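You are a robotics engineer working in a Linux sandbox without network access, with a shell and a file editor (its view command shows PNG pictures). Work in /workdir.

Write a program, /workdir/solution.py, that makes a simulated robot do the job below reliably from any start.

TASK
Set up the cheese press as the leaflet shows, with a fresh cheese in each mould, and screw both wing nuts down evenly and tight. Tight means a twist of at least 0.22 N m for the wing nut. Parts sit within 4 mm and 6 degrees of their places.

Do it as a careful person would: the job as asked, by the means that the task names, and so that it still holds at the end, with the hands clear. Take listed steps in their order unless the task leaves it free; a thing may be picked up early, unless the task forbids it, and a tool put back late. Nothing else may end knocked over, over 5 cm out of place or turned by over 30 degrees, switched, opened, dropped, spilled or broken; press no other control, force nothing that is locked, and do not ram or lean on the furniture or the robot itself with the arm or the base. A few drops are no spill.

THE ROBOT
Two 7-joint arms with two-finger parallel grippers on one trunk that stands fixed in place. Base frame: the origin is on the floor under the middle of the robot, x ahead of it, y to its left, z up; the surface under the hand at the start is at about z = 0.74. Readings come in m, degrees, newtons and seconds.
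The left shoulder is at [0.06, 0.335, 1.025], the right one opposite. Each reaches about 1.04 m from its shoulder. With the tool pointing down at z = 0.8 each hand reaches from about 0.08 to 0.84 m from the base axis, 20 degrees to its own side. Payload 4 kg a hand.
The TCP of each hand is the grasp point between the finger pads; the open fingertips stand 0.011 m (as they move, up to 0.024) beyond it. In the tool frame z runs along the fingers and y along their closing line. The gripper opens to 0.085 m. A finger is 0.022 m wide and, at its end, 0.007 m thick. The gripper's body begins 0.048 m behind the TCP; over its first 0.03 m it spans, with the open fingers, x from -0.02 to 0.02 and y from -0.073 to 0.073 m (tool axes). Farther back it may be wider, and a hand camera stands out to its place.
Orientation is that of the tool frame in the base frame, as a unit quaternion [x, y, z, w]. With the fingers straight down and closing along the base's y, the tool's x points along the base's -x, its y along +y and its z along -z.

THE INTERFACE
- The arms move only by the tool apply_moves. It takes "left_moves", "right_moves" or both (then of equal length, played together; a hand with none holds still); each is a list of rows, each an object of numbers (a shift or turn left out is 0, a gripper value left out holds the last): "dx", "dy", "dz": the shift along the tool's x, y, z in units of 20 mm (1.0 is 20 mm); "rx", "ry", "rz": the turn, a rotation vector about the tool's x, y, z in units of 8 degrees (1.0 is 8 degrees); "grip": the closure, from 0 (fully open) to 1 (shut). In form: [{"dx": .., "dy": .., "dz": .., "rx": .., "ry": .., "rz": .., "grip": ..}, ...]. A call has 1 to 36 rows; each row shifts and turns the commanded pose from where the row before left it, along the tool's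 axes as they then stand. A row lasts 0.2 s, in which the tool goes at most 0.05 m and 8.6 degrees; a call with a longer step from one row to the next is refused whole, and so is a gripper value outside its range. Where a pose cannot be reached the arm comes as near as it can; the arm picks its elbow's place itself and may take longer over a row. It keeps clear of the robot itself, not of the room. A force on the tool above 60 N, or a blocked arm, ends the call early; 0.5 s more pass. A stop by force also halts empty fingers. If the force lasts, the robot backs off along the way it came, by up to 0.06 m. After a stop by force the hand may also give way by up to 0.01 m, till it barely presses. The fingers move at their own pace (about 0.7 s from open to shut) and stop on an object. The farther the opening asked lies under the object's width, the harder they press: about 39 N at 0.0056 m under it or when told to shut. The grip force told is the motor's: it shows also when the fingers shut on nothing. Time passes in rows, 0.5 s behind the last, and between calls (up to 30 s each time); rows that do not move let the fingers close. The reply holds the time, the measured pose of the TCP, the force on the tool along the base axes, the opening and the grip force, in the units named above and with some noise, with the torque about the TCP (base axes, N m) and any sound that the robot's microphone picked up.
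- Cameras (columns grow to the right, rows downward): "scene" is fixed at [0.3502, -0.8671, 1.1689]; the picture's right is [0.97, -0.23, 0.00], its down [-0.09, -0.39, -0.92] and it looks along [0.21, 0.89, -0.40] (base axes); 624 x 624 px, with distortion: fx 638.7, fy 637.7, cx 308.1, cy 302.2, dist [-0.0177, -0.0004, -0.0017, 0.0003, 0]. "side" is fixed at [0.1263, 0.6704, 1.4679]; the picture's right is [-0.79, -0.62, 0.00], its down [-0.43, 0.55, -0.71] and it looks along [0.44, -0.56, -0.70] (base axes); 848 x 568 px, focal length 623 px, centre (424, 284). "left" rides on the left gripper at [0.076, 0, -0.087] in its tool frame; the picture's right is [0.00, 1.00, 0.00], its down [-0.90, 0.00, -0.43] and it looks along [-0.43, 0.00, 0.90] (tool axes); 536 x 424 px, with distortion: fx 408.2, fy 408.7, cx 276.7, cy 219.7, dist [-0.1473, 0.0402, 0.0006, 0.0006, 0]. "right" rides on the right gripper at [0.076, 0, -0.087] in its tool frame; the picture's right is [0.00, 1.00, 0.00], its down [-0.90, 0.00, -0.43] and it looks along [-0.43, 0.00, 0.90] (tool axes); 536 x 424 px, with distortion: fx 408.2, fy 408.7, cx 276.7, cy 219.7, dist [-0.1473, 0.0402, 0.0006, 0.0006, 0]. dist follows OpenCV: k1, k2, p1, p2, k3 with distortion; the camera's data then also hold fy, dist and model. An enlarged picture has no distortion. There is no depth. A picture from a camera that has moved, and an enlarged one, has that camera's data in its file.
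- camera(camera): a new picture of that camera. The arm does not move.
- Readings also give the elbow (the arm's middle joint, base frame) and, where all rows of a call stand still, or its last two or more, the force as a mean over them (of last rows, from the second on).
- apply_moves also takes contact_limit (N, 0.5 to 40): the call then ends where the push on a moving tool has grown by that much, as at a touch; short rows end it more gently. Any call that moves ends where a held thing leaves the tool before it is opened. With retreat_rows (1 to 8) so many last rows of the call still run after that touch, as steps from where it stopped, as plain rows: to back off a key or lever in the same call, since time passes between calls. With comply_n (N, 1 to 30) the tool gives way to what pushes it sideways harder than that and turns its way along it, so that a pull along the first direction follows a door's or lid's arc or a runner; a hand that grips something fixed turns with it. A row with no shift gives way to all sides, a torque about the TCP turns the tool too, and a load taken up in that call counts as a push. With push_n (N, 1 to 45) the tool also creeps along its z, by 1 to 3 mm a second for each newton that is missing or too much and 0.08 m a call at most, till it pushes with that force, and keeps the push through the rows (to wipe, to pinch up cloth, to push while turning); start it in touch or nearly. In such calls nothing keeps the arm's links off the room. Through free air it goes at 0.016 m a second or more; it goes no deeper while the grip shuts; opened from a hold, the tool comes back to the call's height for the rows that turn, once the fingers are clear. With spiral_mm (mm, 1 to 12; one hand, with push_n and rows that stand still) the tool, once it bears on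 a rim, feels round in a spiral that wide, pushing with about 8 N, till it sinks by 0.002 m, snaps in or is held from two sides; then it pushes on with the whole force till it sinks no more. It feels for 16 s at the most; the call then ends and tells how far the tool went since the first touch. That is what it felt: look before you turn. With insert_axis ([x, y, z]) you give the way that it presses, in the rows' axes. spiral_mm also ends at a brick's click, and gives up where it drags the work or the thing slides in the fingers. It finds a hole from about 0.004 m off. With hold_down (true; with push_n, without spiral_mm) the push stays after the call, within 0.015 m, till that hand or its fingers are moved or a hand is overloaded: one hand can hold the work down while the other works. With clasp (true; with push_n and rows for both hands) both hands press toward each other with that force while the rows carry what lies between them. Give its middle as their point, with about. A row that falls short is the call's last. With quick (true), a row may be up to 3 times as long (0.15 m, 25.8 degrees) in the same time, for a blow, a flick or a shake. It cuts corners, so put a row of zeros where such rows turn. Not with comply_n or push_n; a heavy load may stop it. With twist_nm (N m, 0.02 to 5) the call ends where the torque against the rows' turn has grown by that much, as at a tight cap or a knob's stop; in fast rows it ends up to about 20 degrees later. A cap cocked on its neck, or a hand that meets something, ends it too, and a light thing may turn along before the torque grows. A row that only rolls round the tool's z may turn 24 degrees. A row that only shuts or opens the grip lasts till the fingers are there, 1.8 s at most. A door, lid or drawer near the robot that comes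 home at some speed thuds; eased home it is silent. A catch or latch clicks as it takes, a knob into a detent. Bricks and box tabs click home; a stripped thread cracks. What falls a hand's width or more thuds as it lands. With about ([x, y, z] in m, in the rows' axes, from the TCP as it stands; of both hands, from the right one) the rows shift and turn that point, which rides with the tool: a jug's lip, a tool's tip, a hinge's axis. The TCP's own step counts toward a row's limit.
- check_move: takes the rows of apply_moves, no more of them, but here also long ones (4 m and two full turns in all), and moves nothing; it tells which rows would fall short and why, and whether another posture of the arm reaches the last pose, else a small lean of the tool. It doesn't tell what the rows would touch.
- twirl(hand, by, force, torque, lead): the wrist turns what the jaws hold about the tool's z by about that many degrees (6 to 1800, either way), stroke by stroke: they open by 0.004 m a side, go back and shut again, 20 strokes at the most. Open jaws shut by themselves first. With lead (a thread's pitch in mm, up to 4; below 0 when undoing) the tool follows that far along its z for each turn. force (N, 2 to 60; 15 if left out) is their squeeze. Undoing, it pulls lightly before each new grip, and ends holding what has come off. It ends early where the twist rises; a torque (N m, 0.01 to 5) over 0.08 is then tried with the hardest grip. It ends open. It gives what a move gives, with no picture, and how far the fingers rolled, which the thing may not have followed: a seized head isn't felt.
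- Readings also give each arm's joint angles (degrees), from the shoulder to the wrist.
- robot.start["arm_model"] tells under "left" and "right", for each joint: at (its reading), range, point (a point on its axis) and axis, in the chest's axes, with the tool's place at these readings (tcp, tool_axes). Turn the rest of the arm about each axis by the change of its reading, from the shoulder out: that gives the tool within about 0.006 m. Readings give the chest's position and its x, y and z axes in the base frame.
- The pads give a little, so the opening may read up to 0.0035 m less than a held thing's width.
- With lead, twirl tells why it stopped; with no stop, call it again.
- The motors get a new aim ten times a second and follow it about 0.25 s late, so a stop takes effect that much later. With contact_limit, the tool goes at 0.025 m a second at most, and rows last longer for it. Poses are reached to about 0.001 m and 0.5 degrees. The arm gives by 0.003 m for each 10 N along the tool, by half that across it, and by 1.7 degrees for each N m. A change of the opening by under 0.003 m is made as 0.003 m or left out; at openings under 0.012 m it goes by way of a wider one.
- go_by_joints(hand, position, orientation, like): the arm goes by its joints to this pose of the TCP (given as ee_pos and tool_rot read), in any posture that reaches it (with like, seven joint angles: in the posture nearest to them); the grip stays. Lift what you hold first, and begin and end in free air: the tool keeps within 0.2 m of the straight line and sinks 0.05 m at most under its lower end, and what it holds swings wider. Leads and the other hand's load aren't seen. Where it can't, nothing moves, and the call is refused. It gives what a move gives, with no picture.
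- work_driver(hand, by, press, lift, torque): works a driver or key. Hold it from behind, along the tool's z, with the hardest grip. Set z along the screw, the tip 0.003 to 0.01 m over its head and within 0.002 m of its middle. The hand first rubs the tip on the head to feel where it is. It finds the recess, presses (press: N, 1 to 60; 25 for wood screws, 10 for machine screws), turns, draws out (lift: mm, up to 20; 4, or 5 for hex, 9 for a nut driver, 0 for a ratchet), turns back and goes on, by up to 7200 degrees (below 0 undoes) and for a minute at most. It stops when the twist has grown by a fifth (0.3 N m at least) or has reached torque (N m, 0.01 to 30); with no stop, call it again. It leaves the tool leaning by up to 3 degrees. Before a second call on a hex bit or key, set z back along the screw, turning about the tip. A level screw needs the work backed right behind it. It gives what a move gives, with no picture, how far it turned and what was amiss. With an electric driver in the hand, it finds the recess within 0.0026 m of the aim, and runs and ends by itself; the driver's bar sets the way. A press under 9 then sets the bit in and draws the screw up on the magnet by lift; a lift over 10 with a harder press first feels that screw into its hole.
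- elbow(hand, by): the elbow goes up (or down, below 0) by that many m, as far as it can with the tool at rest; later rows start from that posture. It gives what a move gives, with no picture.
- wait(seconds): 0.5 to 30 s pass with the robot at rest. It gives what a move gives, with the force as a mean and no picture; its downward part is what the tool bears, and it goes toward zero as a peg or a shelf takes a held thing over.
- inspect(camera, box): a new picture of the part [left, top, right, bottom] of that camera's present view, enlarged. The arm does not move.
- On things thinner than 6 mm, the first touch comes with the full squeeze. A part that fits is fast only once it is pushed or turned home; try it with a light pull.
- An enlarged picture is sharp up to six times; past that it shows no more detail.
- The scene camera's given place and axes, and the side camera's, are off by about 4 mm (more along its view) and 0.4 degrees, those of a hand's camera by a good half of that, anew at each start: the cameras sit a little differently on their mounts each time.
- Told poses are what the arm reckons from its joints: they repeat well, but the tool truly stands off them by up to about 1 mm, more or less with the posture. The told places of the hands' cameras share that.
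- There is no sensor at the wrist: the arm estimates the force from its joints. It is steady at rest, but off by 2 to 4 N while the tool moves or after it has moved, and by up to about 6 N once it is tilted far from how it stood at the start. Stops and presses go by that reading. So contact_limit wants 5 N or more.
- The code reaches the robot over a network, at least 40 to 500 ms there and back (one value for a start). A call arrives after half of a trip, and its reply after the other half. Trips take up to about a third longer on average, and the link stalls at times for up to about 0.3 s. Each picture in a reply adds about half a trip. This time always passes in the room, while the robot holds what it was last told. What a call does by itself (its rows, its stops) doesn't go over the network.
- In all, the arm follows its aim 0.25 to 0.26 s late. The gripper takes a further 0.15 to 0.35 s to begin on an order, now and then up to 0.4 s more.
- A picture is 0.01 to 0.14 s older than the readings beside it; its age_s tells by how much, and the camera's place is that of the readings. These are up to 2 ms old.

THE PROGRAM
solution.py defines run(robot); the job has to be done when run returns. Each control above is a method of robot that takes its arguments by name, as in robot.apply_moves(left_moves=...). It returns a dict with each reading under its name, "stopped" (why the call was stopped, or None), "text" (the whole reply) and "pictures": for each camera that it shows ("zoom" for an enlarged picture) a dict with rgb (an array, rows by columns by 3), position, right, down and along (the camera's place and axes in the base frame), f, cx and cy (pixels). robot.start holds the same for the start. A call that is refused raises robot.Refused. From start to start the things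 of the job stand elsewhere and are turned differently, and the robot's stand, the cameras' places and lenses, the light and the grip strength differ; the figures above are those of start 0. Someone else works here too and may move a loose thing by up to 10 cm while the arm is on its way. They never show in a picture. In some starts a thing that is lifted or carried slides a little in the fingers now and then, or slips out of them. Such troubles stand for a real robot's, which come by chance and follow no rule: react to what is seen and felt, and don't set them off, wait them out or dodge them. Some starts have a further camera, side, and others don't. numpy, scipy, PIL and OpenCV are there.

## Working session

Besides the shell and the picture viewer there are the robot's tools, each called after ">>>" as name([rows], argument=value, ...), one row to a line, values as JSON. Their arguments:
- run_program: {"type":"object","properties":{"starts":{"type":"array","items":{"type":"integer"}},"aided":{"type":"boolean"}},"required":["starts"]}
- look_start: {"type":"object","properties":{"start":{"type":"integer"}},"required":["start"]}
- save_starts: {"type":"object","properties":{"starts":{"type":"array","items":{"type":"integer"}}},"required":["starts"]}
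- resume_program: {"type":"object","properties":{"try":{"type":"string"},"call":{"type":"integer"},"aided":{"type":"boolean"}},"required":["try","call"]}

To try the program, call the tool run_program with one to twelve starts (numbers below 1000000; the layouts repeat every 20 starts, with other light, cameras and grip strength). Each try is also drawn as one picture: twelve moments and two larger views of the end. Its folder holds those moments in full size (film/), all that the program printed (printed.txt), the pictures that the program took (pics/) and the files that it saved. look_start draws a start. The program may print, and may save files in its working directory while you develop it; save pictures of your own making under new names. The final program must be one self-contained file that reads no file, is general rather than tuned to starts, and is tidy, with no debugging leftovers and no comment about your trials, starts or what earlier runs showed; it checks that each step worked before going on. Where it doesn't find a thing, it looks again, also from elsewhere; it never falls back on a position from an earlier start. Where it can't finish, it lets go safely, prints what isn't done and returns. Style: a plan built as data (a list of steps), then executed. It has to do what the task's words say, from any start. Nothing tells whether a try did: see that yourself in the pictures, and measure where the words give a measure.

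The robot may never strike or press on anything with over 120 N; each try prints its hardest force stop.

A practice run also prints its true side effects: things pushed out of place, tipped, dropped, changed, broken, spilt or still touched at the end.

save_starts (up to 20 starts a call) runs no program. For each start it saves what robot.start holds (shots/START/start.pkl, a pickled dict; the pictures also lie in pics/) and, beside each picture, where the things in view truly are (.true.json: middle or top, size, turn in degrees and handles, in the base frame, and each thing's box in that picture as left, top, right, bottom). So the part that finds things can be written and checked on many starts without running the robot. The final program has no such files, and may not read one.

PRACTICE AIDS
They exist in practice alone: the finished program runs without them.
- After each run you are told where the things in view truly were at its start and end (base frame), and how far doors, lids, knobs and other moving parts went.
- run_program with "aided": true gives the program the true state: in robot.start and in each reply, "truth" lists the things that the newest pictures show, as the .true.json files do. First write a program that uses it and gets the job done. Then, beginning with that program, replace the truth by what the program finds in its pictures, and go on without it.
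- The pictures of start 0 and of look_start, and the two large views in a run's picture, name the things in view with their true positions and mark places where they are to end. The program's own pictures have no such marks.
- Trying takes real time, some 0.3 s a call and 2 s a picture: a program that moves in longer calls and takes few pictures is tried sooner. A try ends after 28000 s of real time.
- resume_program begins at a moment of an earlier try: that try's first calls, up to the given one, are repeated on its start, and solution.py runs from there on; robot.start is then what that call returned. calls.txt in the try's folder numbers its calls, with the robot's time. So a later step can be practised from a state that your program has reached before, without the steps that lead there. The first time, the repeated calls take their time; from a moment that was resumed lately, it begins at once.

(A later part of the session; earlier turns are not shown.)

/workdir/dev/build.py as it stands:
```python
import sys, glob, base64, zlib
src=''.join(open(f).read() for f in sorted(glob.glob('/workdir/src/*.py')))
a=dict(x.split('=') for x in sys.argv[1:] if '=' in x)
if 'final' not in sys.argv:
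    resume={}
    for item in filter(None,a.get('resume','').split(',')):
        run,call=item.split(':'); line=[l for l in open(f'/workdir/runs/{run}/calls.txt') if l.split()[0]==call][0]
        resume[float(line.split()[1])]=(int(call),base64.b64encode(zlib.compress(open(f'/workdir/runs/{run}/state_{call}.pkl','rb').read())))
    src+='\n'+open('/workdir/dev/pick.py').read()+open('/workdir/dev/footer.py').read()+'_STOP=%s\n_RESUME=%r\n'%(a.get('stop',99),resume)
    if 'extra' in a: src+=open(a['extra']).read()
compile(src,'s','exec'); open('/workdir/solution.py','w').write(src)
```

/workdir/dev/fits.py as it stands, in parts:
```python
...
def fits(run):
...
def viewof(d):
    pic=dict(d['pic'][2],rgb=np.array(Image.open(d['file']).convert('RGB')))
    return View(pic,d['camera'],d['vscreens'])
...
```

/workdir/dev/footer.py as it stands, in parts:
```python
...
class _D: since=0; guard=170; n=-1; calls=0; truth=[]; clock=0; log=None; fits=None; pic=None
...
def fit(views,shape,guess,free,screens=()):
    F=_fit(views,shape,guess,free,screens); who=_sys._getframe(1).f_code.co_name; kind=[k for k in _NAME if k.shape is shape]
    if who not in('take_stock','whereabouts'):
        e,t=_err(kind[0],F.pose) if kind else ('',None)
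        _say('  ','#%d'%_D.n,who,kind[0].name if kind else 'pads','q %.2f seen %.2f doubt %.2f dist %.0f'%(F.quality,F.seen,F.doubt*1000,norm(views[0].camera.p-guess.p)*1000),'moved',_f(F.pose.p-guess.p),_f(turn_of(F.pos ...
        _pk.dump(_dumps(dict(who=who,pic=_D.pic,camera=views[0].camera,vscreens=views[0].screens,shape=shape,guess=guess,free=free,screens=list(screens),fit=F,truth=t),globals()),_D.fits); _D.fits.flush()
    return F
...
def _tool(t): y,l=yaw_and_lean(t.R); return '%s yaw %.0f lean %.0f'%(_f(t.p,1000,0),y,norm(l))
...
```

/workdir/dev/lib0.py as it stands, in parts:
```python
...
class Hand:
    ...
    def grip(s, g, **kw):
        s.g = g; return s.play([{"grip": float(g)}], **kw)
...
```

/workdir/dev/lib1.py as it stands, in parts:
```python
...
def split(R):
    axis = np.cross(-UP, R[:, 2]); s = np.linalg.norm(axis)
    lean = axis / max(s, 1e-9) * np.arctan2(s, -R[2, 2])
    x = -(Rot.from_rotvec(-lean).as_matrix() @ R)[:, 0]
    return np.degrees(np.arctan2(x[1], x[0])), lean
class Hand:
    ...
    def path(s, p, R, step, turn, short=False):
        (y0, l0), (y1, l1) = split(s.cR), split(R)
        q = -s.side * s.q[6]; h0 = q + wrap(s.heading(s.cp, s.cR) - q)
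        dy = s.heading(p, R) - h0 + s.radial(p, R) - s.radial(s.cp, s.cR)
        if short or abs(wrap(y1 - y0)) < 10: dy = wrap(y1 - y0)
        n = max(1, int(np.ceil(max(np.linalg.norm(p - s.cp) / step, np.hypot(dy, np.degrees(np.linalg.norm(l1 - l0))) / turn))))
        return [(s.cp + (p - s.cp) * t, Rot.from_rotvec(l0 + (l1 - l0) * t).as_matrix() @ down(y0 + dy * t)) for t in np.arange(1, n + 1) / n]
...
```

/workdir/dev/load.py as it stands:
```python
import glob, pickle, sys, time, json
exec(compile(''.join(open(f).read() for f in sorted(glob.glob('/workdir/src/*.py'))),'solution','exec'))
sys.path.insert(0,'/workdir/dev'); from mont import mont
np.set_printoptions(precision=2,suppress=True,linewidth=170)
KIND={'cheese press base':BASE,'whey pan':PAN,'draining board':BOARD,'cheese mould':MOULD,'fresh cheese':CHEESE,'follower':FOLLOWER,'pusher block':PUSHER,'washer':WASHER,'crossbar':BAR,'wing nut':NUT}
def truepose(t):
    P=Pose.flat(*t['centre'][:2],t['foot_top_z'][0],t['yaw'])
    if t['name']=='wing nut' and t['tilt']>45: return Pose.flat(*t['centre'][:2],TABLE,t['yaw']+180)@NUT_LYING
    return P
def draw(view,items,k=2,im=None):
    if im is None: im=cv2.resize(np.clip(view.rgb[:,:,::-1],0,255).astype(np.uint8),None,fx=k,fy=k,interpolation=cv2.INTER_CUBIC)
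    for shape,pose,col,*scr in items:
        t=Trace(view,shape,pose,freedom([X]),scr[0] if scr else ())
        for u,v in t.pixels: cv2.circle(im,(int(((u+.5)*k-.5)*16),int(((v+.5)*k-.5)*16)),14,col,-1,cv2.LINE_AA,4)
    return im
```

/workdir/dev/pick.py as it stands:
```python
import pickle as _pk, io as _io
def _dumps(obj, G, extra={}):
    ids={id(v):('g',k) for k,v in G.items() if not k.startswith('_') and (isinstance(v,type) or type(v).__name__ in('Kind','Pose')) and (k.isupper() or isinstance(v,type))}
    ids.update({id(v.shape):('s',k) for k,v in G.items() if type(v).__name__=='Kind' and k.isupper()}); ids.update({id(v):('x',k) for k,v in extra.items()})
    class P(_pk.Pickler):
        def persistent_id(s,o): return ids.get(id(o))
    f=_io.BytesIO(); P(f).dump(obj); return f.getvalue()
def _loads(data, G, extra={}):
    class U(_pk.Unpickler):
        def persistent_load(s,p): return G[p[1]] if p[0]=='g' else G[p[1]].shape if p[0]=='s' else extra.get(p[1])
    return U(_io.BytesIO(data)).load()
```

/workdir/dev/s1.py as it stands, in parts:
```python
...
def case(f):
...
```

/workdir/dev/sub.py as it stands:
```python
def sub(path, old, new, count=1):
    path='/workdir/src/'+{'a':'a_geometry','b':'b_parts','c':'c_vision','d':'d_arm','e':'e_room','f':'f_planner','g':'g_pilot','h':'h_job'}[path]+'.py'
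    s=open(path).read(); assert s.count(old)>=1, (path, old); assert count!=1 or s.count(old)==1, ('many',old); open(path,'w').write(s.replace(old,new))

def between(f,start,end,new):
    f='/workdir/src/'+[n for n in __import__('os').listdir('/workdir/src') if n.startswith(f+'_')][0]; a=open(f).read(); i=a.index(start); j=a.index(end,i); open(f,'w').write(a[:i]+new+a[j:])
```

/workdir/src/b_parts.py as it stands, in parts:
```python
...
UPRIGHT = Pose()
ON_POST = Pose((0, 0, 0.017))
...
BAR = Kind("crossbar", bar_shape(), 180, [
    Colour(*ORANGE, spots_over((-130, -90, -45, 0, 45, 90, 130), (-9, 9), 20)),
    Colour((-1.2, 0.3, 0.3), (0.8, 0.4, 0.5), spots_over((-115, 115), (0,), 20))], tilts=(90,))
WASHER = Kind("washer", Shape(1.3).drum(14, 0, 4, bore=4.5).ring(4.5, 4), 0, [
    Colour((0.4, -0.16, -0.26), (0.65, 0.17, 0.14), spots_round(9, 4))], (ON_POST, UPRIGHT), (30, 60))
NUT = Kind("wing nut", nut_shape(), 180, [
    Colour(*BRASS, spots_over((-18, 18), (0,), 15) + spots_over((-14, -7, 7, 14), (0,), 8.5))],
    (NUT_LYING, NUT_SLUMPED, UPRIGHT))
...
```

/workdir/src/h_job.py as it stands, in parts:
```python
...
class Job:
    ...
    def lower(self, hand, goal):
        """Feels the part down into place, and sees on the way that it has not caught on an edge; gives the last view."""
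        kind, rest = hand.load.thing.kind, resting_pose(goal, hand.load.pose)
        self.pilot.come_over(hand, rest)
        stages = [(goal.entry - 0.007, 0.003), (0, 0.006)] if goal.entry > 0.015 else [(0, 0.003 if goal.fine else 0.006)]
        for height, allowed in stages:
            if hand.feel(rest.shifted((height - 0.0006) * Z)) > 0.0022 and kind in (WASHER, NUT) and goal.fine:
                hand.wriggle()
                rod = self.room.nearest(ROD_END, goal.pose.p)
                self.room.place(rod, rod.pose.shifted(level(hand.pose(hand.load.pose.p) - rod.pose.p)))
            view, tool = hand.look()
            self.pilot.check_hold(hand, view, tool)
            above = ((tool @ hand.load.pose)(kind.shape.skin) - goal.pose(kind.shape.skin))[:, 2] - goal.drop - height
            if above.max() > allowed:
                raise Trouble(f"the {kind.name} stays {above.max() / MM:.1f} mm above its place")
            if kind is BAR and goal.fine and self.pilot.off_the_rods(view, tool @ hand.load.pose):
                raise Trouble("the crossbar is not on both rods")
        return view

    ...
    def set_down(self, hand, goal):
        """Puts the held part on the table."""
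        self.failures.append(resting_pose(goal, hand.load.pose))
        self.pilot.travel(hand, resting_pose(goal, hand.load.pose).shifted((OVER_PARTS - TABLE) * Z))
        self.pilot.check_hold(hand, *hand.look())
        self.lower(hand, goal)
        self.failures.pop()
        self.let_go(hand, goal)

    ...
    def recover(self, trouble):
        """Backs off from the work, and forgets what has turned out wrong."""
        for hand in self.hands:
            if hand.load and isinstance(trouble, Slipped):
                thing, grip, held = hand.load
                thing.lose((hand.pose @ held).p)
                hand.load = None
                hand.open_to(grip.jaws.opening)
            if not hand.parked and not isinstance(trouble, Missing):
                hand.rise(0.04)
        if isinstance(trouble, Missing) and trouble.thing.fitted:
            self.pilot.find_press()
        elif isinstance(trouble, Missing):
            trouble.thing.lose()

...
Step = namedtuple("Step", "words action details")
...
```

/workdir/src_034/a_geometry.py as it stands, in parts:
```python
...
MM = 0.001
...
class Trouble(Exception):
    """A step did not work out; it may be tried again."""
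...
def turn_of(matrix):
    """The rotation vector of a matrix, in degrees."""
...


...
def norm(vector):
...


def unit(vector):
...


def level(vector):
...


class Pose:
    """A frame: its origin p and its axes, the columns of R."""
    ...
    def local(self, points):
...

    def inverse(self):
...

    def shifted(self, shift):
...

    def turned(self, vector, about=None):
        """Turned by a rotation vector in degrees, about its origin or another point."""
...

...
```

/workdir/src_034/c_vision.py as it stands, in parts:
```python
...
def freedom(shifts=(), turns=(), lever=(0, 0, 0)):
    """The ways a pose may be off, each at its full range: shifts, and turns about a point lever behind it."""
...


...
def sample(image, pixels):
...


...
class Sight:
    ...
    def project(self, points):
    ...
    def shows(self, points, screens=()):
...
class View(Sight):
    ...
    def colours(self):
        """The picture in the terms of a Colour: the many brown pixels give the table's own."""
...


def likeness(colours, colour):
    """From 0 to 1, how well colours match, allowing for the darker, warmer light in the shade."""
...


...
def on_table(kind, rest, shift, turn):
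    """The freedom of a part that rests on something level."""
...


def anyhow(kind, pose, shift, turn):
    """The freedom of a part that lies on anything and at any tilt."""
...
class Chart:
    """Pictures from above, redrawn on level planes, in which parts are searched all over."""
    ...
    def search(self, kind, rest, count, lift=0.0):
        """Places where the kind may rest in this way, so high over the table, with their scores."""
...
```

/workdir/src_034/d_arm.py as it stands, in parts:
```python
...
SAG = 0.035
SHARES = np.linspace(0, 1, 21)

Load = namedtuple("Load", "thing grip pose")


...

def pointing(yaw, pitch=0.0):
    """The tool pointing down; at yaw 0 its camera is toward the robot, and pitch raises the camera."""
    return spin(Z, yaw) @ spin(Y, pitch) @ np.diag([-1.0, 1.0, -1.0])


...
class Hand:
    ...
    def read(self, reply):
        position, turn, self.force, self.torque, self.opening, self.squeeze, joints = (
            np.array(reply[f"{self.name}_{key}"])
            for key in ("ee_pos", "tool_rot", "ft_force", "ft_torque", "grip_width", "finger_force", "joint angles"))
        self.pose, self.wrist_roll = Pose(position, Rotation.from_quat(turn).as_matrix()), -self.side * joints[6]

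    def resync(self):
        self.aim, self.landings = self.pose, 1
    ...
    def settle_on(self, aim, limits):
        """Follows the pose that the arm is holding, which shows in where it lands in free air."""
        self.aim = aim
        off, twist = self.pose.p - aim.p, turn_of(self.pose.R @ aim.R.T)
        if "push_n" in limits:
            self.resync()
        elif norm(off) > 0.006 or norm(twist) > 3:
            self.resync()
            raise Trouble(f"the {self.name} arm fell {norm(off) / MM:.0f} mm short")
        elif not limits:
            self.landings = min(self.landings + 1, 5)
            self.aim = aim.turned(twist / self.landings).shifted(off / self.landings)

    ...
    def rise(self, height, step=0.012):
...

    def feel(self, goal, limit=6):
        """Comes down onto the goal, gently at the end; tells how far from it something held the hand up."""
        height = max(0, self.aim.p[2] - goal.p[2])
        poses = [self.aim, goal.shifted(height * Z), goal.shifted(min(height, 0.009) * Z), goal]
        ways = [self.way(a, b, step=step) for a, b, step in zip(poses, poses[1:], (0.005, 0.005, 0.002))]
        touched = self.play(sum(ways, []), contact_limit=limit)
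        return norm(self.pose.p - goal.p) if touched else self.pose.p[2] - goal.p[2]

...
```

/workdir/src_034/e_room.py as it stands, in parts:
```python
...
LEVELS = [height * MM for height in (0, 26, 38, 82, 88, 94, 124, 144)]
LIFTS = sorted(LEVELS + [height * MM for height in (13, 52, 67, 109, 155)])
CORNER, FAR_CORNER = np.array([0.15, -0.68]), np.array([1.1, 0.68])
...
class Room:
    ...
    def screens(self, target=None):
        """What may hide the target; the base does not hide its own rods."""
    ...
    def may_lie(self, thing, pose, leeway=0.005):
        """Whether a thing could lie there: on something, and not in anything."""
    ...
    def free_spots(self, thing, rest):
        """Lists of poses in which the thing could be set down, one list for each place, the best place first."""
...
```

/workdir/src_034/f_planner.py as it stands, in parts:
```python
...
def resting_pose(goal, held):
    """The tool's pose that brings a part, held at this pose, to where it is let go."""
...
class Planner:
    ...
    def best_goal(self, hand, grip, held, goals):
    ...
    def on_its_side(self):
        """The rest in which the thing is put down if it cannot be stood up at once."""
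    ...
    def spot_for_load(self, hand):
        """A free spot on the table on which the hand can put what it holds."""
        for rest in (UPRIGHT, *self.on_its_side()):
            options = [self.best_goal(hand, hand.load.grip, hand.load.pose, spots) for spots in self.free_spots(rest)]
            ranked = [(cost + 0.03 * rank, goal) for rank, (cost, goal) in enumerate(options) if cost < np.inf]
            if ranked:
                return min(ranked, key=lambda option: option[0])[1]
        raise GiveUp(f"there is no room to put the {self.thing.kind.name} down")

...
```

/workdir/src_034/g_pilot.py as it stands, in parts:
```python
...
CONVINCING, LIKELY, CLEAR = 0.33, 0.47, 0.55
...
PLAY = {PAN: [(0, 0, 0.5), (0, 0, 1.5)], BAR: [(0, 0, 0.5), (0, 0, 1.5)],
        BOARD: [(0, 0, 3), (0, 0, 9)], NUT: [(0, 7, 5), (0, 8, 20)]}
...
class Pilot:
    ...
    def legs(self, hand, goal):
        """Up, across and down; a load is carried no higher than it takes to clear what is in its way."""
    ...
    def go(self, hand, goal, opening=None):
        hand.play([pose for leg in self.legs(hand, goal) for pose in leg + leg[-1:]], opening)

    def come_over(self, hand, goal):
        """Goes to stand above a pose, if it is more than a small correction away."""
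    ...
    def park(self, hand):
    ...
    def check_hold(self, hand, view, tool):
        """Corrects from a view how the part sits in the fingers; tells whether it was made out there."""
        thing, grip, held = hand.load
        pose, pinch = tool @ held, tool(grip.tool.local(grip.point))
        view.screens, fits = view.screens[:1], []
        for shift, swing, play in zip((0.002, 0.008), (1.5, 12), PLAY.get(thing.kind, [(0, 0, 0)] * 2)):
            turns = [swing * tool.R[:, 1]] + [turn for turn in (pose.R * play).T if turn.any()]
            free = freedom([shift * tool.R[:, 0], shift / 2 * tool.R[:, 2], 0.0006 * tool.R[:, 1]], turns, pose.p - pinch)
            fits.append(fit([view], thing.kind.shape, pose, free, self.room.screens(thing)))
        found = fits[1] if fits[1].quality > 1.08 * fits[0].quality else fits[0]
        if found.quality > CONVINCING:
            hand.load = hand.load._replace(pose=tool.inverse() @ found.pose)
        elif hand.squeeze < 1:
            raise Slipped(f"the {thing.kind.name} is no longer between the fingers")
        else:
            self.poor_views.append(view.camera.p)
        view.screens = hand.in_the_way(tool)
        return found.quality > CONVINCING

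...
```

```bash
cd /workdir; cat dev/s1.py dev/s5.py dev/s6.py dev/sv.py dev/fits.py; cat dev/chaos.py; ls runs/*/stray_*.pkl | cut -d/ -f2 | cut -c1-3 | uniq -c
```

```text
# offline whereabouts on saved cases
exec(open('/workdir/dev/load.py').read()); exec(open('/workdir/dev/pick.py').read())
def case(f):
    room,thing,vs,a,T=_loads(open(f,'rb').read(),globals()); return room,thing,[View(*v) for v in vs],a,T
if __name__=='__main__':
  for f in sys.argv[1:]:
    room,thing,views,a,T=case(f); t0=time.process_time(); finds=room.whereabouts(views,thing,*a); out=[]
    for x in finds:
        c=x.pose(thing.kind.shape.middle)
        if len(out)<3 and all(norm(c-o[0])>.01 or abs(x.pose.tilt-o[1].pose.tilt)>20 for o in out): out.append((c,x))
    def q(x): return fit(views,thing.kind.shape,x.pose,anyhow(thing.kind,x.pose,.001,1),room.screens())
    print(f[5:-4],len(views),thing.kind.name[:8],*['t%d'%t['tilt'] for t in T],*['| %.2f q%.2f s%.1f e%.0f t%d%s'%(x.merit,q(x).quality,q(x).seen,1000*min([norm(c-t['centre']) for t in T],default=-.001),x.pose.tilt,'a'*x.awry) for c,x in out],'%.0fs'%(time.process_time()-t0),flush=True)
__name__='x'; exec(open('/workdir/dev/s1.py').read())
for f in sys.argv[1:]:
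    room,thing,views,a,T=case(f); kind=thing.kind; c=np.array(T[0]['centre'])
    chart=Chart(views,c[:2]-.06,c[:2]+.06)
    for rest in (*kind.rests,*kind.tumbles):
        for score,guess in chart.search(kind,rest,1,0):
            tints=[(im[tuple(np.round((guess(rest.local(spots))[:,:2]-chart.low)/chart.CELL).astype(int).clip(0,47).T[::-1])].mean()) for im,spots in chart.tints(kind,rest,rest)]
            found=fit(views,kind.shape,guess,anyhow(kind,guess,.008,14),room.screens())
            print('tilt %.0f score %.2f'%(rest.tilt,score),np.round(tints,2),'err',((guess(kind.shape.middle)-c)*1000).round(0),'may',room.may_lie(thing,guess,.011),'-> q %.2f seen %.2f tilt %.0f'%(found.quality,found.seen,found.pose.tilt),((found.pose(kind.shape.middle)-c)*1000).round(0),room.may_lie(thing,found.pose))
    for v in views:
        px=v.project(c+.019*Z).astype(int); print(v.floor.round(3),np.median(v.colours()[px[1]-8:px[1]+8,px[0]-8:px[0]+8].reshape(-1,3),0).round(2))
__name__='x'; exec(open('/workdir/dev/s1.py').read())
ims=[]
for f in sys.argv[1:]:
    room,thing,views,a,T=case(f); kind=thing.kind; c=np.array(T[0]['centre']); rest=kind.tumbles[2]; best=[]
    for yaw in range(0,360,10):
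        g=Pose.flat(*c[:2],TABLE,yaw)@rest; best.append((fit(views,kind.shape,g,on_table(kind,rest,.004,6),room.screens()),yaw))
    best.sort(key=lambda b:-b[0].quality); print([(y,round(b.quality,2),((b.pose(kind.shape.middle)-c)*1000).round(0).tolist()) for b,y in best[:4]])
    for v in views[:2]:
        k=4; px=v.project(c).astype(int).clip(70,v.size-70); raw=cv2.resize(v.rgb[:,:,::-1].astype(np.uint8),None,fx=k,fy=k,interpolation=cv2.INTER_CUBIC)
        ims.append(draw(v,[(kind.shape,best[0][0].pose,(0,255,0))],k,raw)[(px[1]-70)*k:(px[1]+70)*k,(px[0]-70)*k:(px[0]+70)*k])
cv2.imwrite('/workdir/dev/m1.png',np.vstack([np.hstack(ims[i:i+2]) for i in range(0,len(ims),2)]))
# montage of close looks after strays:  sv.py run:N ...
exec(open('/workdir/dev/fits.py').read())
ims=[]
for a in sys.argv[1:]:
    run,n=a.split(':'); F=[d for d in fits(run) if d['n']==int(n)]
    d=F[0]; print(a,d['who'],d['truth'])
    ims.append(np.hstack(crop(d,[(d['shape'],d['fit'].pose,(0,255,0))],half=90,k=2)))
while len(ims)%2: ims.append(ims[0]*0)
cv2.imwrite('/workdir/dev/m1.png',np.vstack([np.hstack(ims[i:i+2]) for i in range(0,len(ims),2)]))
exec(open('/workdir/dev/load.py').read()); exec(open('/workdir/dev/pick.py').read())
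from PIL import Image
def fits(run):
    f=open(f'/workdir/runs/{run}/fits.pkl','rb'); out=[]
    files=[x for x in sorted(glob.glob(f'/workdir/runs/{run}/pics/*.png'),key=lambda x:int(x.split('/')[-1].split('_')[0])) if '/000_' not in x]
    metas=[json.load(open(x[:-4]+'.json')) for x in files]
    while True:
        try: d=_loads(pickle.load(f),globals())
        except EOFError: break
        d['n']=d['pic'][0]; d['run']=run; d['file']=next((x for x,j in zip(files,metas) if list(j['position'])==list(d['pic'][2]['position']) and j['age_s']==d['pic'][2]['age_s'] and list(j['along'])==list(d['pic'][2]['along'])),None)
        k=[k for k in list(KIND.values())+[ROD_END] if k.shape is d['shape']]; d['kind']=k[0] if k else None; out.append(d)
    return out
def viewof(d):
    pic=dict(d['pic'][2],rgb=np.array(Image.open(d['file']).convert('RGB')))
    return View(pic,d['camera'],d['vscreens'])
def crop(d,items,half=60,k=6,at=None,both=True):
    v=viewof(d); c=v.project(d['fit'].pose(d['shape'].bounds.mean(0)) if at is None else at).astype(int).clip(half,v.size-half)
    raw=np.array(Image.open(d['file']).convert('RGB'))[:,:,::-1]; raw=cv2.resize(raw,None,fx=k,fy=k,interpolation=cv2.INTER_CUBIC)
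    im=draw(v,items,k,raw.copy()); s=np.s_[(c[1]-half)*k:(c[1]+half)*k,(c[0]-half)*k:(c[0]+half)*k]
    return [raw[s],im[s]] if both else [im[s]]

# own deliberate drops, to practise the recovery
import random as _rnd
_P=0.4; _KINDS=None
class _C: rng=None; armed=False; n=0
def _go(s,hand,goal,opening=None):
    if _C.rng is None: _C.rng=_rnd.Random(int(hand.robot.start['left_ee_pos'][0]*1e4)+int(hand.robot.start['pictures']['left']['rgb'].sum())%1000)
    far=norm(level(goal.p-hand.aim.p))>.08
    if hand.load and far and (not _KINDS or hand.load.thing.kind in _KINDS) and getattr(hand.load.thing,'drops',0)<1 and _C.rng.random()<_P:
        hand.load.thing.drops=1; _C.armed=True
    try: _go0(s,hand,goal,opening)
    finally: _C.armed=False
_go0=Pilot.go; Pilot.go=_go
_send0=Hand.send
def _send(s,rows,**k):
    if _C.armed and len(rows)>5:
        _C.armed=False; n=len(rows); i=int(n*_C.rng.uniform(.1,1) if _C.rng.random()<.5 else n*_C.rng.uniform(.5,.9)); i=max(0,min(i-2,n-1))
        rows=rows[:i+5]; rows[i]['grip']=float(1-min(FULL_OPENING,s.load.grip.jaws.width+.02)/FULL_OPENING); _say('DROP',s.load.thing.kind.name,'row',i,'of',n); _D.since-=25
        try: return _send0(s,rows,**k)
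        finally: s.resync()
    return _send0(s,rows,**k)
Hand.send=_send
     40 032
     17 033
     18 034
     30 035
```

```bash
cd /workdir; for k in "whey pan" "draining" "mould" "cheese" "follower" "pusher" "crossbar" "washer" "wing nut"; do echo "== $k"; grep -h "check_hold $k" runs/03[045]*/log.txt | python -c "
import sys,re,numpy as np
R=[]
L=sys.stdin.read().splitlines()
for a,b in zip(L[::2],L[1::2]):
    qa,qb=[float(re.search(r' q ([\d.]+)',x).group(1)) for x in(a,b)]
    x=b if qb>1.08*qa else a
    m=re.search(r'err\(([-\d. ]+)\).*tilt ([\d.]+)/(\d+)',x)
    if m: R.append([*map(float,m.group(1).split()),float(m.group(2)),float(m.group(3)),x is b,max(qa,qb)])
R=np.array(R); R=R[np.abs(R[:,:3]).max(1)<30]; print(len(R),'wide %.2f'%R[:,5].mean(),'z err pct',np.percentile(R[:,2],[0,2,10,50,90,98,100]).round(1),'xy',np.percentile(np.hypot(R[:,0],R[:,1]),[50,90,98,100]).round(1),'true tilt',np.percentile(R[:,4],[50,90,98,100]),'q',np.percentile(R[:,6],[0,2,10,50]).round(2))
"; done; grep -h "stays" runs/03[045]*/printed.txt | sed 's/.*: //' | sort | head -40
```

```text
== whey pan
114 wide 0.12 z err pct [-2.8 -2.1 -1.8 -0.9  0.1  7.5 11.9] xy [1.3 2.1 3.3 4. ] true tilt [1.   1.   5.74 9.  ] q [0.55 0.57 0.6  0.67]
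== draining
125 wide 0.05 z err pct [-2.6 -2.3 -1.9 -1.  -0.4 -0.1  0.1] xy [0.9 1.8 2.6 3. ] true tilt [0. 1. 1. 3.] q [0.5  0.51 0.54 0.59]
== mould
162 wide 0.01 z err pct [-1.4 -1.2 -0.9 -0.2  0.4  0.6  1.1] xy [0.7 1.4 1.8 3.2] true tilt [0. 0. 1. 2.] q [0.58 0.66 0.69 0.76]
== cheese
218 wide 0.00 z err pct [-0.9 -0.7 -0.2  0.5  1.3  1.6  1.7] xy [0.8 1.4 1.8 2.7] true tilt [0.  0.3 1.  1. ] q [0.57 0.61 0.63 0.67]
== follower
163 wide 0.09 z err pct [-2.8 -2.5 -2.1 -1.4 -0.5  0.7  5.5] xy [0.8 2.  4.9 8.4] true tilt [0. 1. 5. 8.] q [0.45 0.52 0.56 0.64]
== pusher
212 wide 0.04 z err pct [-2.4 -2.1 -1.4 -0.7 -0.   0.5  7.1] xy [1.  2.1 2.6 4.5] true tilt [0. 0. 1. 4.] q [0.45 0.65 0.71 0.78]
== crossbar
112 wide 0.04 z err pct [-2.4 -1.7 -1.1 -0.3  0.4  1.4  3.1] xy [1.  1.9 2.5 2.9] true tilt [0. 2. 6. 9.] q [0.6  0.62 0.67 0.75]
== washer
128 wide 0.06 z err pct [-1.2 -0.9 -0.7 -0.   0.4  0.7  1.2] xy [1.  1.8 2.4 2.6] true tilt [0.   1.   4.46 8.  ] q [0.6  0.63 0.7  0.79]
== wing nut
281 wide 0.04 z err pct [-1.9 -1.5 -1.  -0.3  0.7  1.3  1.6] xy [1.  1.8 2.5 3.3] true tilt [  1.  90. 120. 120.] q [0.56 0.64 0.69 0.78]
the crossbar stays 12.7 mm above its place
the crossbar stays 4.4 mm above its place
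the crossbar stays 6.5 mm above its place
the crossbar stays 7.6 mm above its place
the draining board stays 4.4 mm above its place
the draining board stays 5.9 mm above its place
the draining board stays 6.0 mm above its place
the draining board stays 8.3 mm above its place
the follower stays 3.6 mm above its place
the follower stays 3.8 mm above its place
the follower stays 5.5 mm above its place
the follower stays 7.6 mm above its place
the whey pan stays 16.9 mm above its place
the whey pan stays 4.4 mm above its place
the whey pan stays 5.6 mm above its place
the wing nut stays 21.7 mm above its place
```

```bash
cd /workdir; cat > dev/h1.py <<'E'
exec(open('/workdir/dev/fits.py').read())
F=[d for d in fits('035_start49') if d['who']=='check_hold']
ims=[]
for d in F[::2]:
    v=viewof(d); t=d['truth']; tool=None
    print(d['n'],t)
    im=cv2.imread(d['file']); ims.append(im)
    free=F[F.index(d)+1]['free'].copy()
    for dz in (0,-.004,-.008,-.012):
        g=F[0]['guess']; 
        # nominal hold carried along
        g=d['camera']@F[0]['camera'].inverse()@g
        f=fit([v],d['shape'],g.shifted(dz*Z),free,d['screens'])
        print('  dz',dz,'q %.2f seen %.2f doubt %.2f'%(f.quality,f.seen,f.doubt*1000),'err',((f.pose(d['shape'].middle)-t['centre'])*1000).round(1),turn_of(f.pose.R@g.R.T).round(1))
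cv2.imwrite('dev/m1.png',np.hstack(ims))
E
python dev/h1.py
```

```text
13 {'name': 'whey pan', 'centre': [0.447, -0.062, 0.916], 'size': [0.182, 0.094, 0.02], 'yaw': -83.0, 'tilt': 5, 'foot_top_z': [0.898, 0.934]}
  dz 0 q 0.79 seen 0.20 doubt 1.06 err [-1.8  1.  11.9] [ 3.1  0.4 -0.2]
  dz -0.004 q 0.72 seen 0.25 doubt 0.83 err [-1.8  0.4 -1.2] [-5.8 -0.7 -0.1]
  dz -0.008 q 0.71 seen 0.25 doubt 0.70 err [-1.9  1.7 -1.5] [-5.  -0.6 -0.2]
  dz -0.012 q 0.63 seen 0.27 doubt 0.82 err [-1.8  1.2 -2.7] [ 0.9  0.1 -0.2]
14 {'name': 'whey pan', 'centre': [0.513, -0.036, 0.783], 'size': [0.182, 0.094, 0.02], 'yaw': -83.0, 'tilt': 4, 'foot_top_z': [0.766, 0.8]}
  dz 0 q 0.73 seen 0.24 doubt 0.72 err [ 0.  -0.6 -0.5] [-2.4 -0.3  0.1]
  dz -0.004 q 0.73 seen 0.24 doubt 0.72 err [ 0.1 -0.6 -0.7] [-2.3 -0.3  0.1]
  dz -0.008 q 0.72 seen 0.26 doubt 0.69 err [ 0.1 -0.6 -0.8] [-2.2 -0.3  0. ]
  dz -0.012 q 0.66 seen 0.24 doubt 1.17 err [-0.1 -0.5 -1.1] [-1.7 -0.2  0.1]
15 {'name': 'whey pan', 'centre': [0.513, -0.036, 0.776], 'size': [0.182, 0.094, 0.02], 'yaw': -83.0, 'tilt': 0, 'foot_top_z': [0.766, 0.786]}
  dz 0 q 0.72 seen 0.20 doubt 0.96 err [-0.4 -0.2  0.1] [0.9 0.1 0. ]
  dz -0.004 q 0.76 seen 0.22 doubt 0.96 err [-0.4 -0.  -0.4] [ 1.8  0.2 -0. ]
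  dz -0.008 q 0.70 seen 0.21 doubt 1.03 err [-0.4 -0.2 -3.4] [ 1.4  0.2 -0. ]
  dz -0.012 q 0.70 seen 0.23 doubt 1.00 err [-0.7 -0.  -1. ] [2.7 0.3 0.2]
```

```bash
cd /workdir
python - <<'E'
__name__='x'; exec(open('/workdir/dev/s1.py').read())
import collections
C=collections.Counter()
for f in sorted(glob.glob('/workdir/runs/0*/stray_*.pkl')):
    try:
        room,thing,vs,a,T=_loads(open(f,'rb').read(),globals())
        k=(f[14:17],len(vs),len(a),str([np.shape(x) for x in a]))
        if not C[k]: print(k,a)
        C[k]+=1
    except Exception as e: print(f,e)
print(C)
E
```

```text
('032', 3, 4, '[(), (2,), (2,), (10,)]') (0.33, array([0.37, 0.13]), array([0.71, 0.47]), [0.0, 0.013000000000000001, 0.026000000000000002, 0.038, 0.052000000000000005, 0.067, 0.082, 0.088, 0.094, 0.109])
('032', 3, 4, '[(), (2,), (2,), (13,)]') (0.33, array([ 0.42, -0.15]), array([0.76, 0.19]), [0.0, 0.013000000000000001, 0.026000000000000002, 0.038, 0.052000000000000005, 0.067, 0.082, 0.088, 0.094, 0.109, 0.124, 0.14400000000000002, 0.155])
('032', 3, 4, '[(), (2,), (2,), (11,)]') (0.33, array([ 0.36, -0.06]), array([0.7 , 0.28]), [0.0, 0.013000000000000001, 0.026000000000000002, 0.038, 0.052000000000000005, 0.067, 0.082, 0.088, 0.094, 0.109, 0.124])
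('032', 3, 4, '[(), (2,), (2,), (6,)]') (0.33, array([ 0.45, -0.22]), array([0.79, 0.12]), [0.0, 0.013000000000000001, 0.026000000000000002, 0.038, 0.052000000000000005, 0.067])
('032', 3, 4, '[(), (2,), (2,), (5,)]') (0.33, array([ 0.49, -0.23]), array([0.83, 0.11]), [0.0, 0.013000000000000001, 0.026000000000000002, 0.038, 0.052000000000000005])
('032', 3, 4, '[(), (2,), (2,), (8,)]') (0.33, array([ 0.28, -0.11]), array([0.62, 0.23]), [0.0, 0.013000000000000001, 0.026000000000000002, 0.038, 0.052000000000000005, 0.067, 0.082, 0.088])
('032', 3, 4, '[(), (2,), (2,), (7,)]') (0.33, array([ 0.36, -0.01]), array([0.7 , 0.33]), [0.0, 0.013000000000000001, 0.026000000000000002, 0.038, 0.052000000000000005, 0.067, 0.082])
('032', 3, 4, '[(), (2,), (2,), (3,)]') (0.33, array([ 0.28, -0.14]), array([0.62, 0.2 ]), [0.0, 0.013000000000000001, 0.026000000000000002])
('032', 3, 4, '[(), (2,), (2,), (12,)]') (0.33, array([ 0.38, -0.28]), array([0.72, 0.06]), [0.0, 0.013000000000000001, 0.026000000000000002, 0.038, 0.052000000000000005, 0.067, 0.082, 0.088, 0.094, 0.109, 0.124, 0.14400000000000002])
('032', 3, 4, '[(), (2,), (2,), (9,)]') (0.33, array([ 0.56, -0.28]), array([0.9 , 0.06]), [0.0, 0.013000000000000001, 0.026000000000000002, 0.038, 0.052000000000000005, 0.067, 0.082, 0.088, 0.094])
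('032', 3, 4, '[(), (2,), (2,), (4,)]') (0.33, array([ 0.4 , -0.43]), array([ 0.74, -0.09]), [0.0, 0.013000000000000001, 0.026000000000000002, 0.038])
('032', 3, 4, '[(), (2,), (2,), (2,)]') (0.33, array([ 0.41, -0.4 ]), array([ 0.75, -0.06]), [0.0, 0.013000000000000001])
('033', 2, 3, '[(3,), (), (2,)]') (array([ 0.54, -0.3 ,  0.75]), 0.04, (np.float64(-0.03), np.float64(0.03)))
('033', 3, 3, '[(3,), (), (2,)]') (array([ 0.54, -0.3 ,  0.78]), 0.15, (0, np.float64(0.06955039290423745)))
('034', 3, 3, '[(3,), (), (2,)]') (array([0.47, 0.11, 0.82]), 0.15, (0, np.float64(0.10400645364032265)))
('034', 2, 3, '[(3,), (), (2,)]') (array([0.43, 0.19, 0.76]), 0.04, (np.float64(-0.027999999999999997), np.float64(0.032)))
('035', 3, 3, '[(3,), (), (2,)]') (array([ 0.45, -0.16,  0.82]), 0.15, (0, np.float64(0.10160104749265916)))
('035', 2, 3, '[(3,), (), (2,)]') (array([ 0.39, -0.31,  0.76]), 0.04, (np.float64(-0.030017762990003555), np.float64(0.029982237009996443)))
Counter({('035', 2, 3, '[(3,), (), (2,)]'): 20, ('032', 3, 4, '[(), (2,), (2,), (11,)]'): 14, ('033', 2, 3, '[(3,), (), (2,)]'): 13, ('035', 3, 3, '[(3,), (), (2,)]'): 10, ('034', 3, 3, '[(3,), (), (2,)]'): 9, ('034', 2, 3, '[(3,), (), (2,)]'): 9, ('032', 3, 4, '[(), (2,), (2,), (12,)]'): 6, ('033', 3, 3, '[(3,), (), (2,)]'): 4, ('032', 3, 4, '[(), (2,), (2,), (13,)]'): 3, ('032', 3, 4, '[(), (2,), (2,), (6,)]'): 3, ('032', 3, 4, '[(), (2,), (2,), (8,)]'): 3, ('032', 3, 4, '[(), (2,), (2,), (10,)]'): 2, ('032', 3, 4, '[(), (2,), (2,), (5,)]'): 2, ('032', 3, 4, '[(), (2,), (2,), (3,)]'): 2, ('032', 3, 4, '[(), (2,), (2,), (9,)]'): 2, ('032', 3, 4, '[(), (2,), (2,), (7,)]'): 1, ('032', 3, 4, '[(), (2,), (2,), (4,)]'): 1, ('032', 3, 4, '[(), (2,), (2,), (2,)]'): 1})
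```

```bash
cd /workdir; cat > dev/s9.py <<'E'
# dump many candidates with features:  s9.py tag part nparts
__name__='x'; exec(open('/workdir/dev/s1.py').read())
tag,part,n=sys.argv[1],int(sys.argv[2]),int(sys.argv[3])
files=sorted(glob.glob('/workdir/runs/0*/stray_*.pkl'))
if len(sys.argv)>4: files=[f for f in files if any(a in f for a in sys.argv[4:])]
def hue(views,cols,kind,pose,screens):
    skin=pose(kind.shape.skin); vals=[]
    for v,c in zip(views,cols):
        p=skin[v.shows(skin,[(kind.shape,pose),*screens])]
        if len(p): vals.append(likeness(sample(c,v.project(p)[None])[0],kind.colours[0]))
    vals=np.hstack(vals) if vals else np.zeros(1)
    return vals.mean(),np.quantile(vals,.75)
res={}
for f in files[part::n]:
    room,thing,views,a,T=case(f)
    if len(a)==4: a=(np.r_[(a[1]+a[2])/2,.8],.15,(0,max(a[3])))
    if len(a)==2: a=(*a,(0,0))
    near,reach,heights=a; self=room; t0=time.process_time(); cols=[v.colours().astype(np.float32) for v in views]
    kind, reach, out = thing.kind, reach + thing.kind.shape.size.max() / 2, []
    chart = Chart(views, np.maximum(near[:2] - reach, CORNER), np.minimum(near[:2] + reach, FAR_CORNER))
    lifts = [lift for lift in LIFTS if heights[0] - 0.005 < lift < heights[1] + 0.005]
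    guesses = [(score, guess, rest, lift) for rest in (*kind.rests, *kind.tumbles) for lift in (lifts[:1] if rest is ON_POST else lifts)
                   for score, guess in chart.search(kind, rest, 3, lift) if score and self.may_lie(thing, guess, 0.011)]
    guesses.sort(key=lambda g:-g[0]); t1=time.process_time(); places=[]
    for rank,(score,guess,rest,lift) in enumerate(guesses):
        mid=guess(kind.shape.middle); k=next((i for i,p in enumerate(places) if norm(level(p[0]-mid))<.025),None)
        if k is None: places.append([mid,0]); k=len(places)-1
        places[k][1]+=1; nth=places[k][1]
        if rank>=16 and (k>=6 or nth>6): continue
        trials=[(guess,True,0)]
        if lift in LEVELS and rest in kind.rests: trials.append((guess,False,0))
        if lift in LEVELS and (round(rest.tilt) in(90,112)) and kind is not BAR: trials+=[(guess.turned(y*Z,mid),False,y+1) for y in (0,90,180,270)]
        for g,awry,y in trials:
            free = anyhow(kind, g, 0.008, 14) if awry else on_table(kind, rest, 0.006, 22 if y else 6)
            F=fit(views,kind.shape,g,free,self.screens()); c=F.pose(kind.shape.middle); t=min(T,key=lambda t:norm(c-t['centre']),default=None)
            out.append(dict(rank=rank,place=k,nth=nth,y=y,score=score,q=F.quality,seen=F.seen/len(views),doubt=F.doubt,hue=hue(views,cols,kind,F.pose,self.screens()),may=self.may_lie(thing,F.pose),
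              e=1000*norm(c-t['centre']) if t else 999,tilt=F.pose.tilt,ttilt=t['tilt'] if t else -1,awry=awry,c=c,pose=(F.pose.p,F.pose.R),lift=lift,rt=rest.tilt))
    there=[t for t in T if norm(level(a[0]-t['centre']))<a[1]+.01]
    res[f]=dict(kind=thing.kind.name,n=len(views),there=there,finds=out,cpu=(t1-t0,time.process_time()-t1))
    pickle.dump(res,open(f'/tmp/bench_{tag}_{part}.pkl','wb'))
E
(OMP_NUM_THREADS=1 OPENBLAS_NUM_THREADS=1 nohup python dev/s9.py a 0 2 > /tmp/s9_0.log 2>&1 &); (OMP_NUM_THREADS=1 OPENBLAS_NUM_THREADS=1 nohup python dev/s9.py a 1 2 > /tmp/s9_1.log 2>&1 &); sleep 45; cat /tmp/s9_*.log; python -c "
import pickle
r=pickle.load(open('/tmp/bench_a_0.pkl','rb')); print([(len(x['finds']),x['cpu']) for x in r.values()])"
```

```text
[(32, (24.943382377000002, 4.8217063499999995))]
```

```bash
cd /workdir; rm -rf src_035; cp -r src src_035; cat > /tmp/ed1.py <<'E'
import sys; sys.path.insert(0,'/workdir/dev')
from sub import *
sub('d','''SHARES = np.linspace(0, 1, 21)
''','''SHARES = np.linspace(0, 1, 21)
FREE_AIR = 1.14
USUAL_POSTURE = [0, 15, 0, 75, 0, 90, 0]
''')
sub('d','''def pointing(yaw''','''class Short(Trouble):
    """An arm has not got to where it was sent."""

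    def __init__(self, hand, gap):
        super().__init__(f"the {hand.name} arm fell {gap / MM:.0f} mm short")
        self.hand = hand


def pointing(yaw''')
sub('d','''        self.pose, self.wrist_roll = Pose(position, Rotation.from_quat(turn).as_matrix()), -self.side * joints[6]
''','''        self.pose, self.wrist_roll = Pose(position, Rotation.from_quat(turn).as_matrix()), -self.side * joints[6]
        self.wrist_flipped = abs(joints[4]) > 100 and joints[5] < 0
''')
sub('d','''            raise Trouble(f"the {self.name} arm fell {norm(off) / MM:.0f} mm short")''','''            raise Short(self, norm(off))''')
sub('d','''    def feel(self, goal''','''    def unwind(self):
        """Goes up as well as it can, and there by its joints into the usual posture."""
        for _ in range(8):
            if self.pose.p[2] < FREE_AIR - 0.02:
                with contextlib.suppress(Short):
                    self.rise(FREE_AIR - self.aim.p[2], 0.03)
        place = dict(position=[0.42, 0.33 * self.side, FREE_AIR], orientation=[1.0, 0.0, 0.0, 0.0])
        self.read(self.robot.go_by_joints(hand=self.name, like=USUAL_POSTURE, **place))
        self.resync()
        self.parked = False

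    def feel(self, goal''')
sub('g','''        hand.play([pose for leg in self.legs(hand, goal) for pose in leg + leg[-1:]], opening)
''','''        """Goes to a pose; once more if the wrist has flipped over on the way, as it may after a flat lean."""
        for again in (False, True):
            if hand.wrist_flipped:
                hand.unwind()
            elif again:
                break
            hand.play([pose for leg in self.legs(hand, goal) for pose in leg + leg[-1:]], opening)
''')
between('g','''        pose, pinch = tool @ held''','''        if found.quality > CONVINCING:
            hand.load''','''        taken, (usual, slid) = tool @ grip.tool.inverse(), PLAY.get(thing.kind, [(0, 0, 0)] * 2)
        pinch, (across, closing, down) = taken(grip.point), tool.R.T
        view.screens, options = view.screens[:1], []
        for pose, shift, swing, play, merit in [(tool @ held, 0.002, 1.5, usual, 1.08), (tool @ held, 0.008, 12, slid, 1),
                                                (taken.shifted(0.003 * down), 0.008, 12, slid, 1)]:
            turns = [swing * closing] + [turn for turn in (pose.R * play).T if turn.any()]
            free = freedom([shift * across, shift / 2 * down, 0.0006 * closing], turns, pose.p - pinch)
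            found = fit([view], thing.kind.shape, pose, free, self.room.screens(thing))
            risen = (pinch - found.pose(grip.point)) @ down > 0.003
            options.append((merit * found.quality * (0.85 if risen else 1), found))
        _, found = max(options, key=lambda option: option[0])
''')
sub('f','''        for rest in (UPRIGHT, *self.on_its_side()):
            options = [self.best_goal(hand, hand.load.grip, hand.load.pose, spots) for spots in self.free_spots(rest)]
''','''        grip = hand.load.grip
        for held, rest in itertools.product((hand.load.pose, grip.tool.inverse()), (UPRIGHT, *self.on_its_side())):
            options = [self.best_goal(hand, grip, held, spots) for spots in self.free_spots(rest)]
''')
sub('h','''        stages = [(goal.entry - 0.007, 0.003), (0, 0.006)] if goal.entry > 0.015 else [(0, 0.003 if goal.fine else 0.006)]
        for height, allowed in stages:
            if hand.feel(rest.shifted((height - 0.0006) * Z)) > 0.0022 and kind in (WASHER, NUT) and goal.fine:
''','''        for height, allowed in [(goal.entry - 0.007, 0.003), (0, 0.006)] if goal.entry > 0.015 else [(0, 0.003)]:
            if hand.feel(rest.shifted((height - 0.0006) * Z)) > 0.0022 and kind in (WASHER, NUT):
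''')
sub('h','if kind is BAR and goal.fine and self','if kind is BAR and self')
sub('h','''        self.lower(hand, goal)
        self.failures.pop()
''','''        rest = resting_pose(goal, hand.load.pose).shifted(-0.0006 * Z)
        self.pilot.come_over(hand, rest)
        if hand.feel(rest) > 0.003 and hand.feel(rest) > 0.012:
            raise Trouble(f"the {hand.load.thing.kind.name} met something on its way down to the table")
        self.failures.pop()
''')
sub('h','''            if not hand.parked and not isinstance(trouble, Missing):
                hand.rise(0.04)
''','''            if isinstance(trouble, Short) and trouble.hand is hand:
                hand.unwind()
            elif not hand.parked and not isinstance(trouble, Missing):
                hand.rise(0.04)
''')
E
python /tmp/ed1.py; cat > dev/h2.py <<'E'
# chained check_hold, old against new
exec(open('/workdir/dev/fits.py').read())
R=[]
for run in sys.argv[2:]:
    F=fits(run); H=[]
    for a,b in zip(F,F[1:]):
        if a['who']==b['who']=='check_hold' and a['n']==b['n']: H.append((a,b))
    last=None
    for a,b in H:
        if not a['file'] or not a['truth']: continue
        cam=a['camera']; g=cam.inverse()@a['guess']
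        if last is None or norm(g.p-last.p)>1e-5: nominal=new=g
        old=b['fit'] if b['fit'].quality>1.08*a['fit'].quality else a['fit']
        last=cam.inverse()@(old.pose if old.quality>CONVINCING else a['guess'])
        v=viewof(a); down=unit(b['free'][1,:3]); opts=[]; taken=cam@nominal
        tcp=cam.p+.087*down-.076*unit(b['free'][0,:3]); pt=taken.local(tcp+.012*down)
        for pose,free,m in((cam@new,a['free'],1.08),(cam@new,b['free'],1),(taken.shifted(.003*down),b['free'],1)):
            f=fit([v],a['shape'],pose,free,a['screens']); risen=(taken(pt)-f.pose(pt))@down>.003; opts.append((m*f.quality*(.85 if risen else 1),f))
        k=int(np.argmax([o[0] for o in opts])); f=opts[k][1]
        if f.quality>CONVINCING: new=cam.inverse()@f.pose
        e=[(x.pose(a['shape'].middle)-a['truth']['centre'])*1000 for x in(old,f)]
        R.append((run,a['n'],a['kind'].name,k,e,old.pose.tilt,f.pose.tilt,a['truth']['tilt'],old.quality,f.quality))
    pickle.dump(R,open('/tmp/h2_%s.pkl'%sys.argv[1],'wb'))
E
python -c "
import pickle
for i in (0,1):
  r=pickle.load(open('/tmp/bench_a_%d.pkl'%i,'rb')); print(len(r))"
```

```text
4
5
```

```bash
cd /workdir; cat > dev/x6.py <<'E'
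def _exp(job):
    for hand in job.hands:
        s=hand.side
        def show(w): print(w,hand.name,_tool(hand.pose),'flipped',hand.wrist_flipped,_D.reply[hand.name+'_joint angles'],'t %.0f'%_D.clock)
        hand.rise(1.12-hand.aim.p[2],.03)
        R=pointing(90*s); q=Rotation.from_matrix(R).as_quat().tolist()
        try:
            hand.read(hand.robot.go_by_joints(hand=hand.name,position=[.35,.15*s,1.1],orientation=q,like=[20,20,-30,90,-160,-70,170])); hand.resync(); show('flip')
        except hand.robot.Refused as e: print('refused',e)
        try:
            hand.unwind(); show('unwound'); print(_D.reply['text'][:200])
        except hand.robot.Refused as e: print('refused',e)
        hand.unwind(); show('again')
        job.room.sides=(-.6,.6); job.pilot.park(hand); show('parked')
PLAN=[Step('x',_exp,[])]
E
python dev/build.py extra=dev/x6.py
```

```text
(no output)
```

>>> run_program(starts=[0], aided=true)

```text
start 0: the program ran to its end; ended at 60 s after 12 calls; force stops 0; side effects: none; picture: runs/037_start0/film.png
truly, at the start (base frame, m): cheese press base middle [0.609, 0.029, 0.819], turned -89.0 degrees; whey pan middle [0.471, 0.118, 0.75], turned -93.0 degrees; draining board middle [0.448, -0.094, 0.758], turned -96.0 degrees; cheese mould middle [0.457, 0.278, 0.765], turned -74.0 degrees; fresh cheese middle [0.504, 0.411, 0.762], turned -9.0 degrees; follower middle [0.749, 0.202, 0.755], turned -89.0 degrees; pusher block middle [0.7, -0.249, 0.755], turned 70.0 degrees; washer middle [0.609, -0.221, 0.759], turned -87.0 degrees; cheese mould middle [0.598, 0.394, 0.765], turned -21.0 degrees; fresh cheese middle [0.583, 0.232, 0.762], turned -120.0 degrees; follower middle [0.429, 0.428, 0.755], turned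 78.0 degrees; pusher block middle [0.534, -0.27, 0.755], turned -80.0 degrees; washer middle [0.611, -0.271, 0.759], turned -87.0 degrees; crossbar middle [0.751, -0.016, 0.75], turned 90.0 degrees; wing nut middle [0.715, -0.353, 0.749], turned 65.0 degrees; wing nut middle [0.536, -0.405, 0.749], turned 165.0 degrees
truly, at the end (base frame, m): cheese press base middle [0.609, 0.029, 0.819], turned -89.0 degrees; whey pan middle [0.471, 0.118, 0.75], turned -93.0 degrees; draining board middle [0.448, -0.094, 0.758], turned -96.0 degrees; cheese mould middle [0.457, 0.278, 0.765], turned -74.0 degrees; fresh cheese middle [0.504, 0.411, 0.762], turned -9.0 degrees; follower middle [0.749, 0.202, 0.755], turned -89.0 degrees; pusher block middle [0.7, -0.249, 0.755], turned 70.0 degrees; washer middle [0.609, -0.221, 0.759], turned -87.0 degrees; cheese mould middle [0.598, 0.394, 0.765], turned -21.0 degrees; fresh cheese middle [0.583, 0.232, 0.762], turned -120.0 degrees; follower middle [0.429, 0.428, 0.755], turned 78.0 degrees; pusher block middle [0.534, -0.27, 0.755], turned -80.0 degrees; washer middle [0.611, -0.271, 0.759], turned -87.0 degrees; crossbar middle [0.751, -0.016, 0.75], turned 90.0 degrees; wing nut middle [0.715, -0.353, 0.749], turned 65.0 degrees; wing nut middle [0.536, -0.405, 0.749], turned 165.0 degrees
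flip left (350 150 1100) yaw 90 lean 0 flipped True [-15.8, 53.2, -120.5, 91.2, -131.4, -113.3, 175.3] t 12
unwound left (420 330 1140) yaw -180 lean 0 flipped False [-9.9, 6.5, -11.0, 82.4, 1.1, 91.0, -1.0] t 25
clock: 24.8
left_ee_pos: [0.4199, 0.3301, 1.1403]
left_tool_rot: [1.0, 0.0, 0.002, 0.002]
left_ft_force: [1.1, -0.5, -0.1]
left_ft_torque: [0.43, -0.04, -0.08]
left_grip_width: 0.0853
left_finger_forc
again left (420 330 1140) yaw 180 lean 0 flipped False [-9.9, 6.5, -11.1, 82.4, 1.1, 91.0, -1.0] t 26
parked left (379 441 1060) yaw -180 lean 0 flipped False [-21.5, 4.7, -2.6, 99.1, 0.5, 76.4, 18.5] t 28
flip right (350 -150 1099) yaw -90 lean 0 flipped True [-16.1, 53.0, -120.4, 91.5, -131.3, -112.8, 175.7] t 42
unwound right (420 -330 1140) yaw -180 lean 0 flipped False [-7.4, 6.6, -8.3, 82.3, 0.9, 91.4, -0.6] t 56
clock: 56.3
left_ee_pos: [0.3795, 0.4405, 1.0602]
left_tool_rot: [1.0, 0.003, -0.002, -0.002]
left_ft_force: [0.5, -0.4, 1.1]
left_ft_torque: [0.34, 0.08, 0.16]
left_grip_width: 0.0853
left_finger_for
again right (420 -330 1140) yaw -180 lean 0 flipped False [-7.4, 6.6, -8.3, 82.3, 0.9, 91.4, -0.6] t 57
parked right (380 -440 1061) yaw 180 lean 0 flipped False [-19.1, 4.3, 0.3, 99.3, -0.1, 76.1, 19.1] t 60
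The press is set up and both wing nuts are tight.
```

```bash
cd /workdir
sleep 560; python -c "
import pickle
for i in (0,1):
  r=pickle.load(open('/tmp/bench_a_%d.pkl'%i,'rb')); print(len(r))"
```

```text
53
52
```

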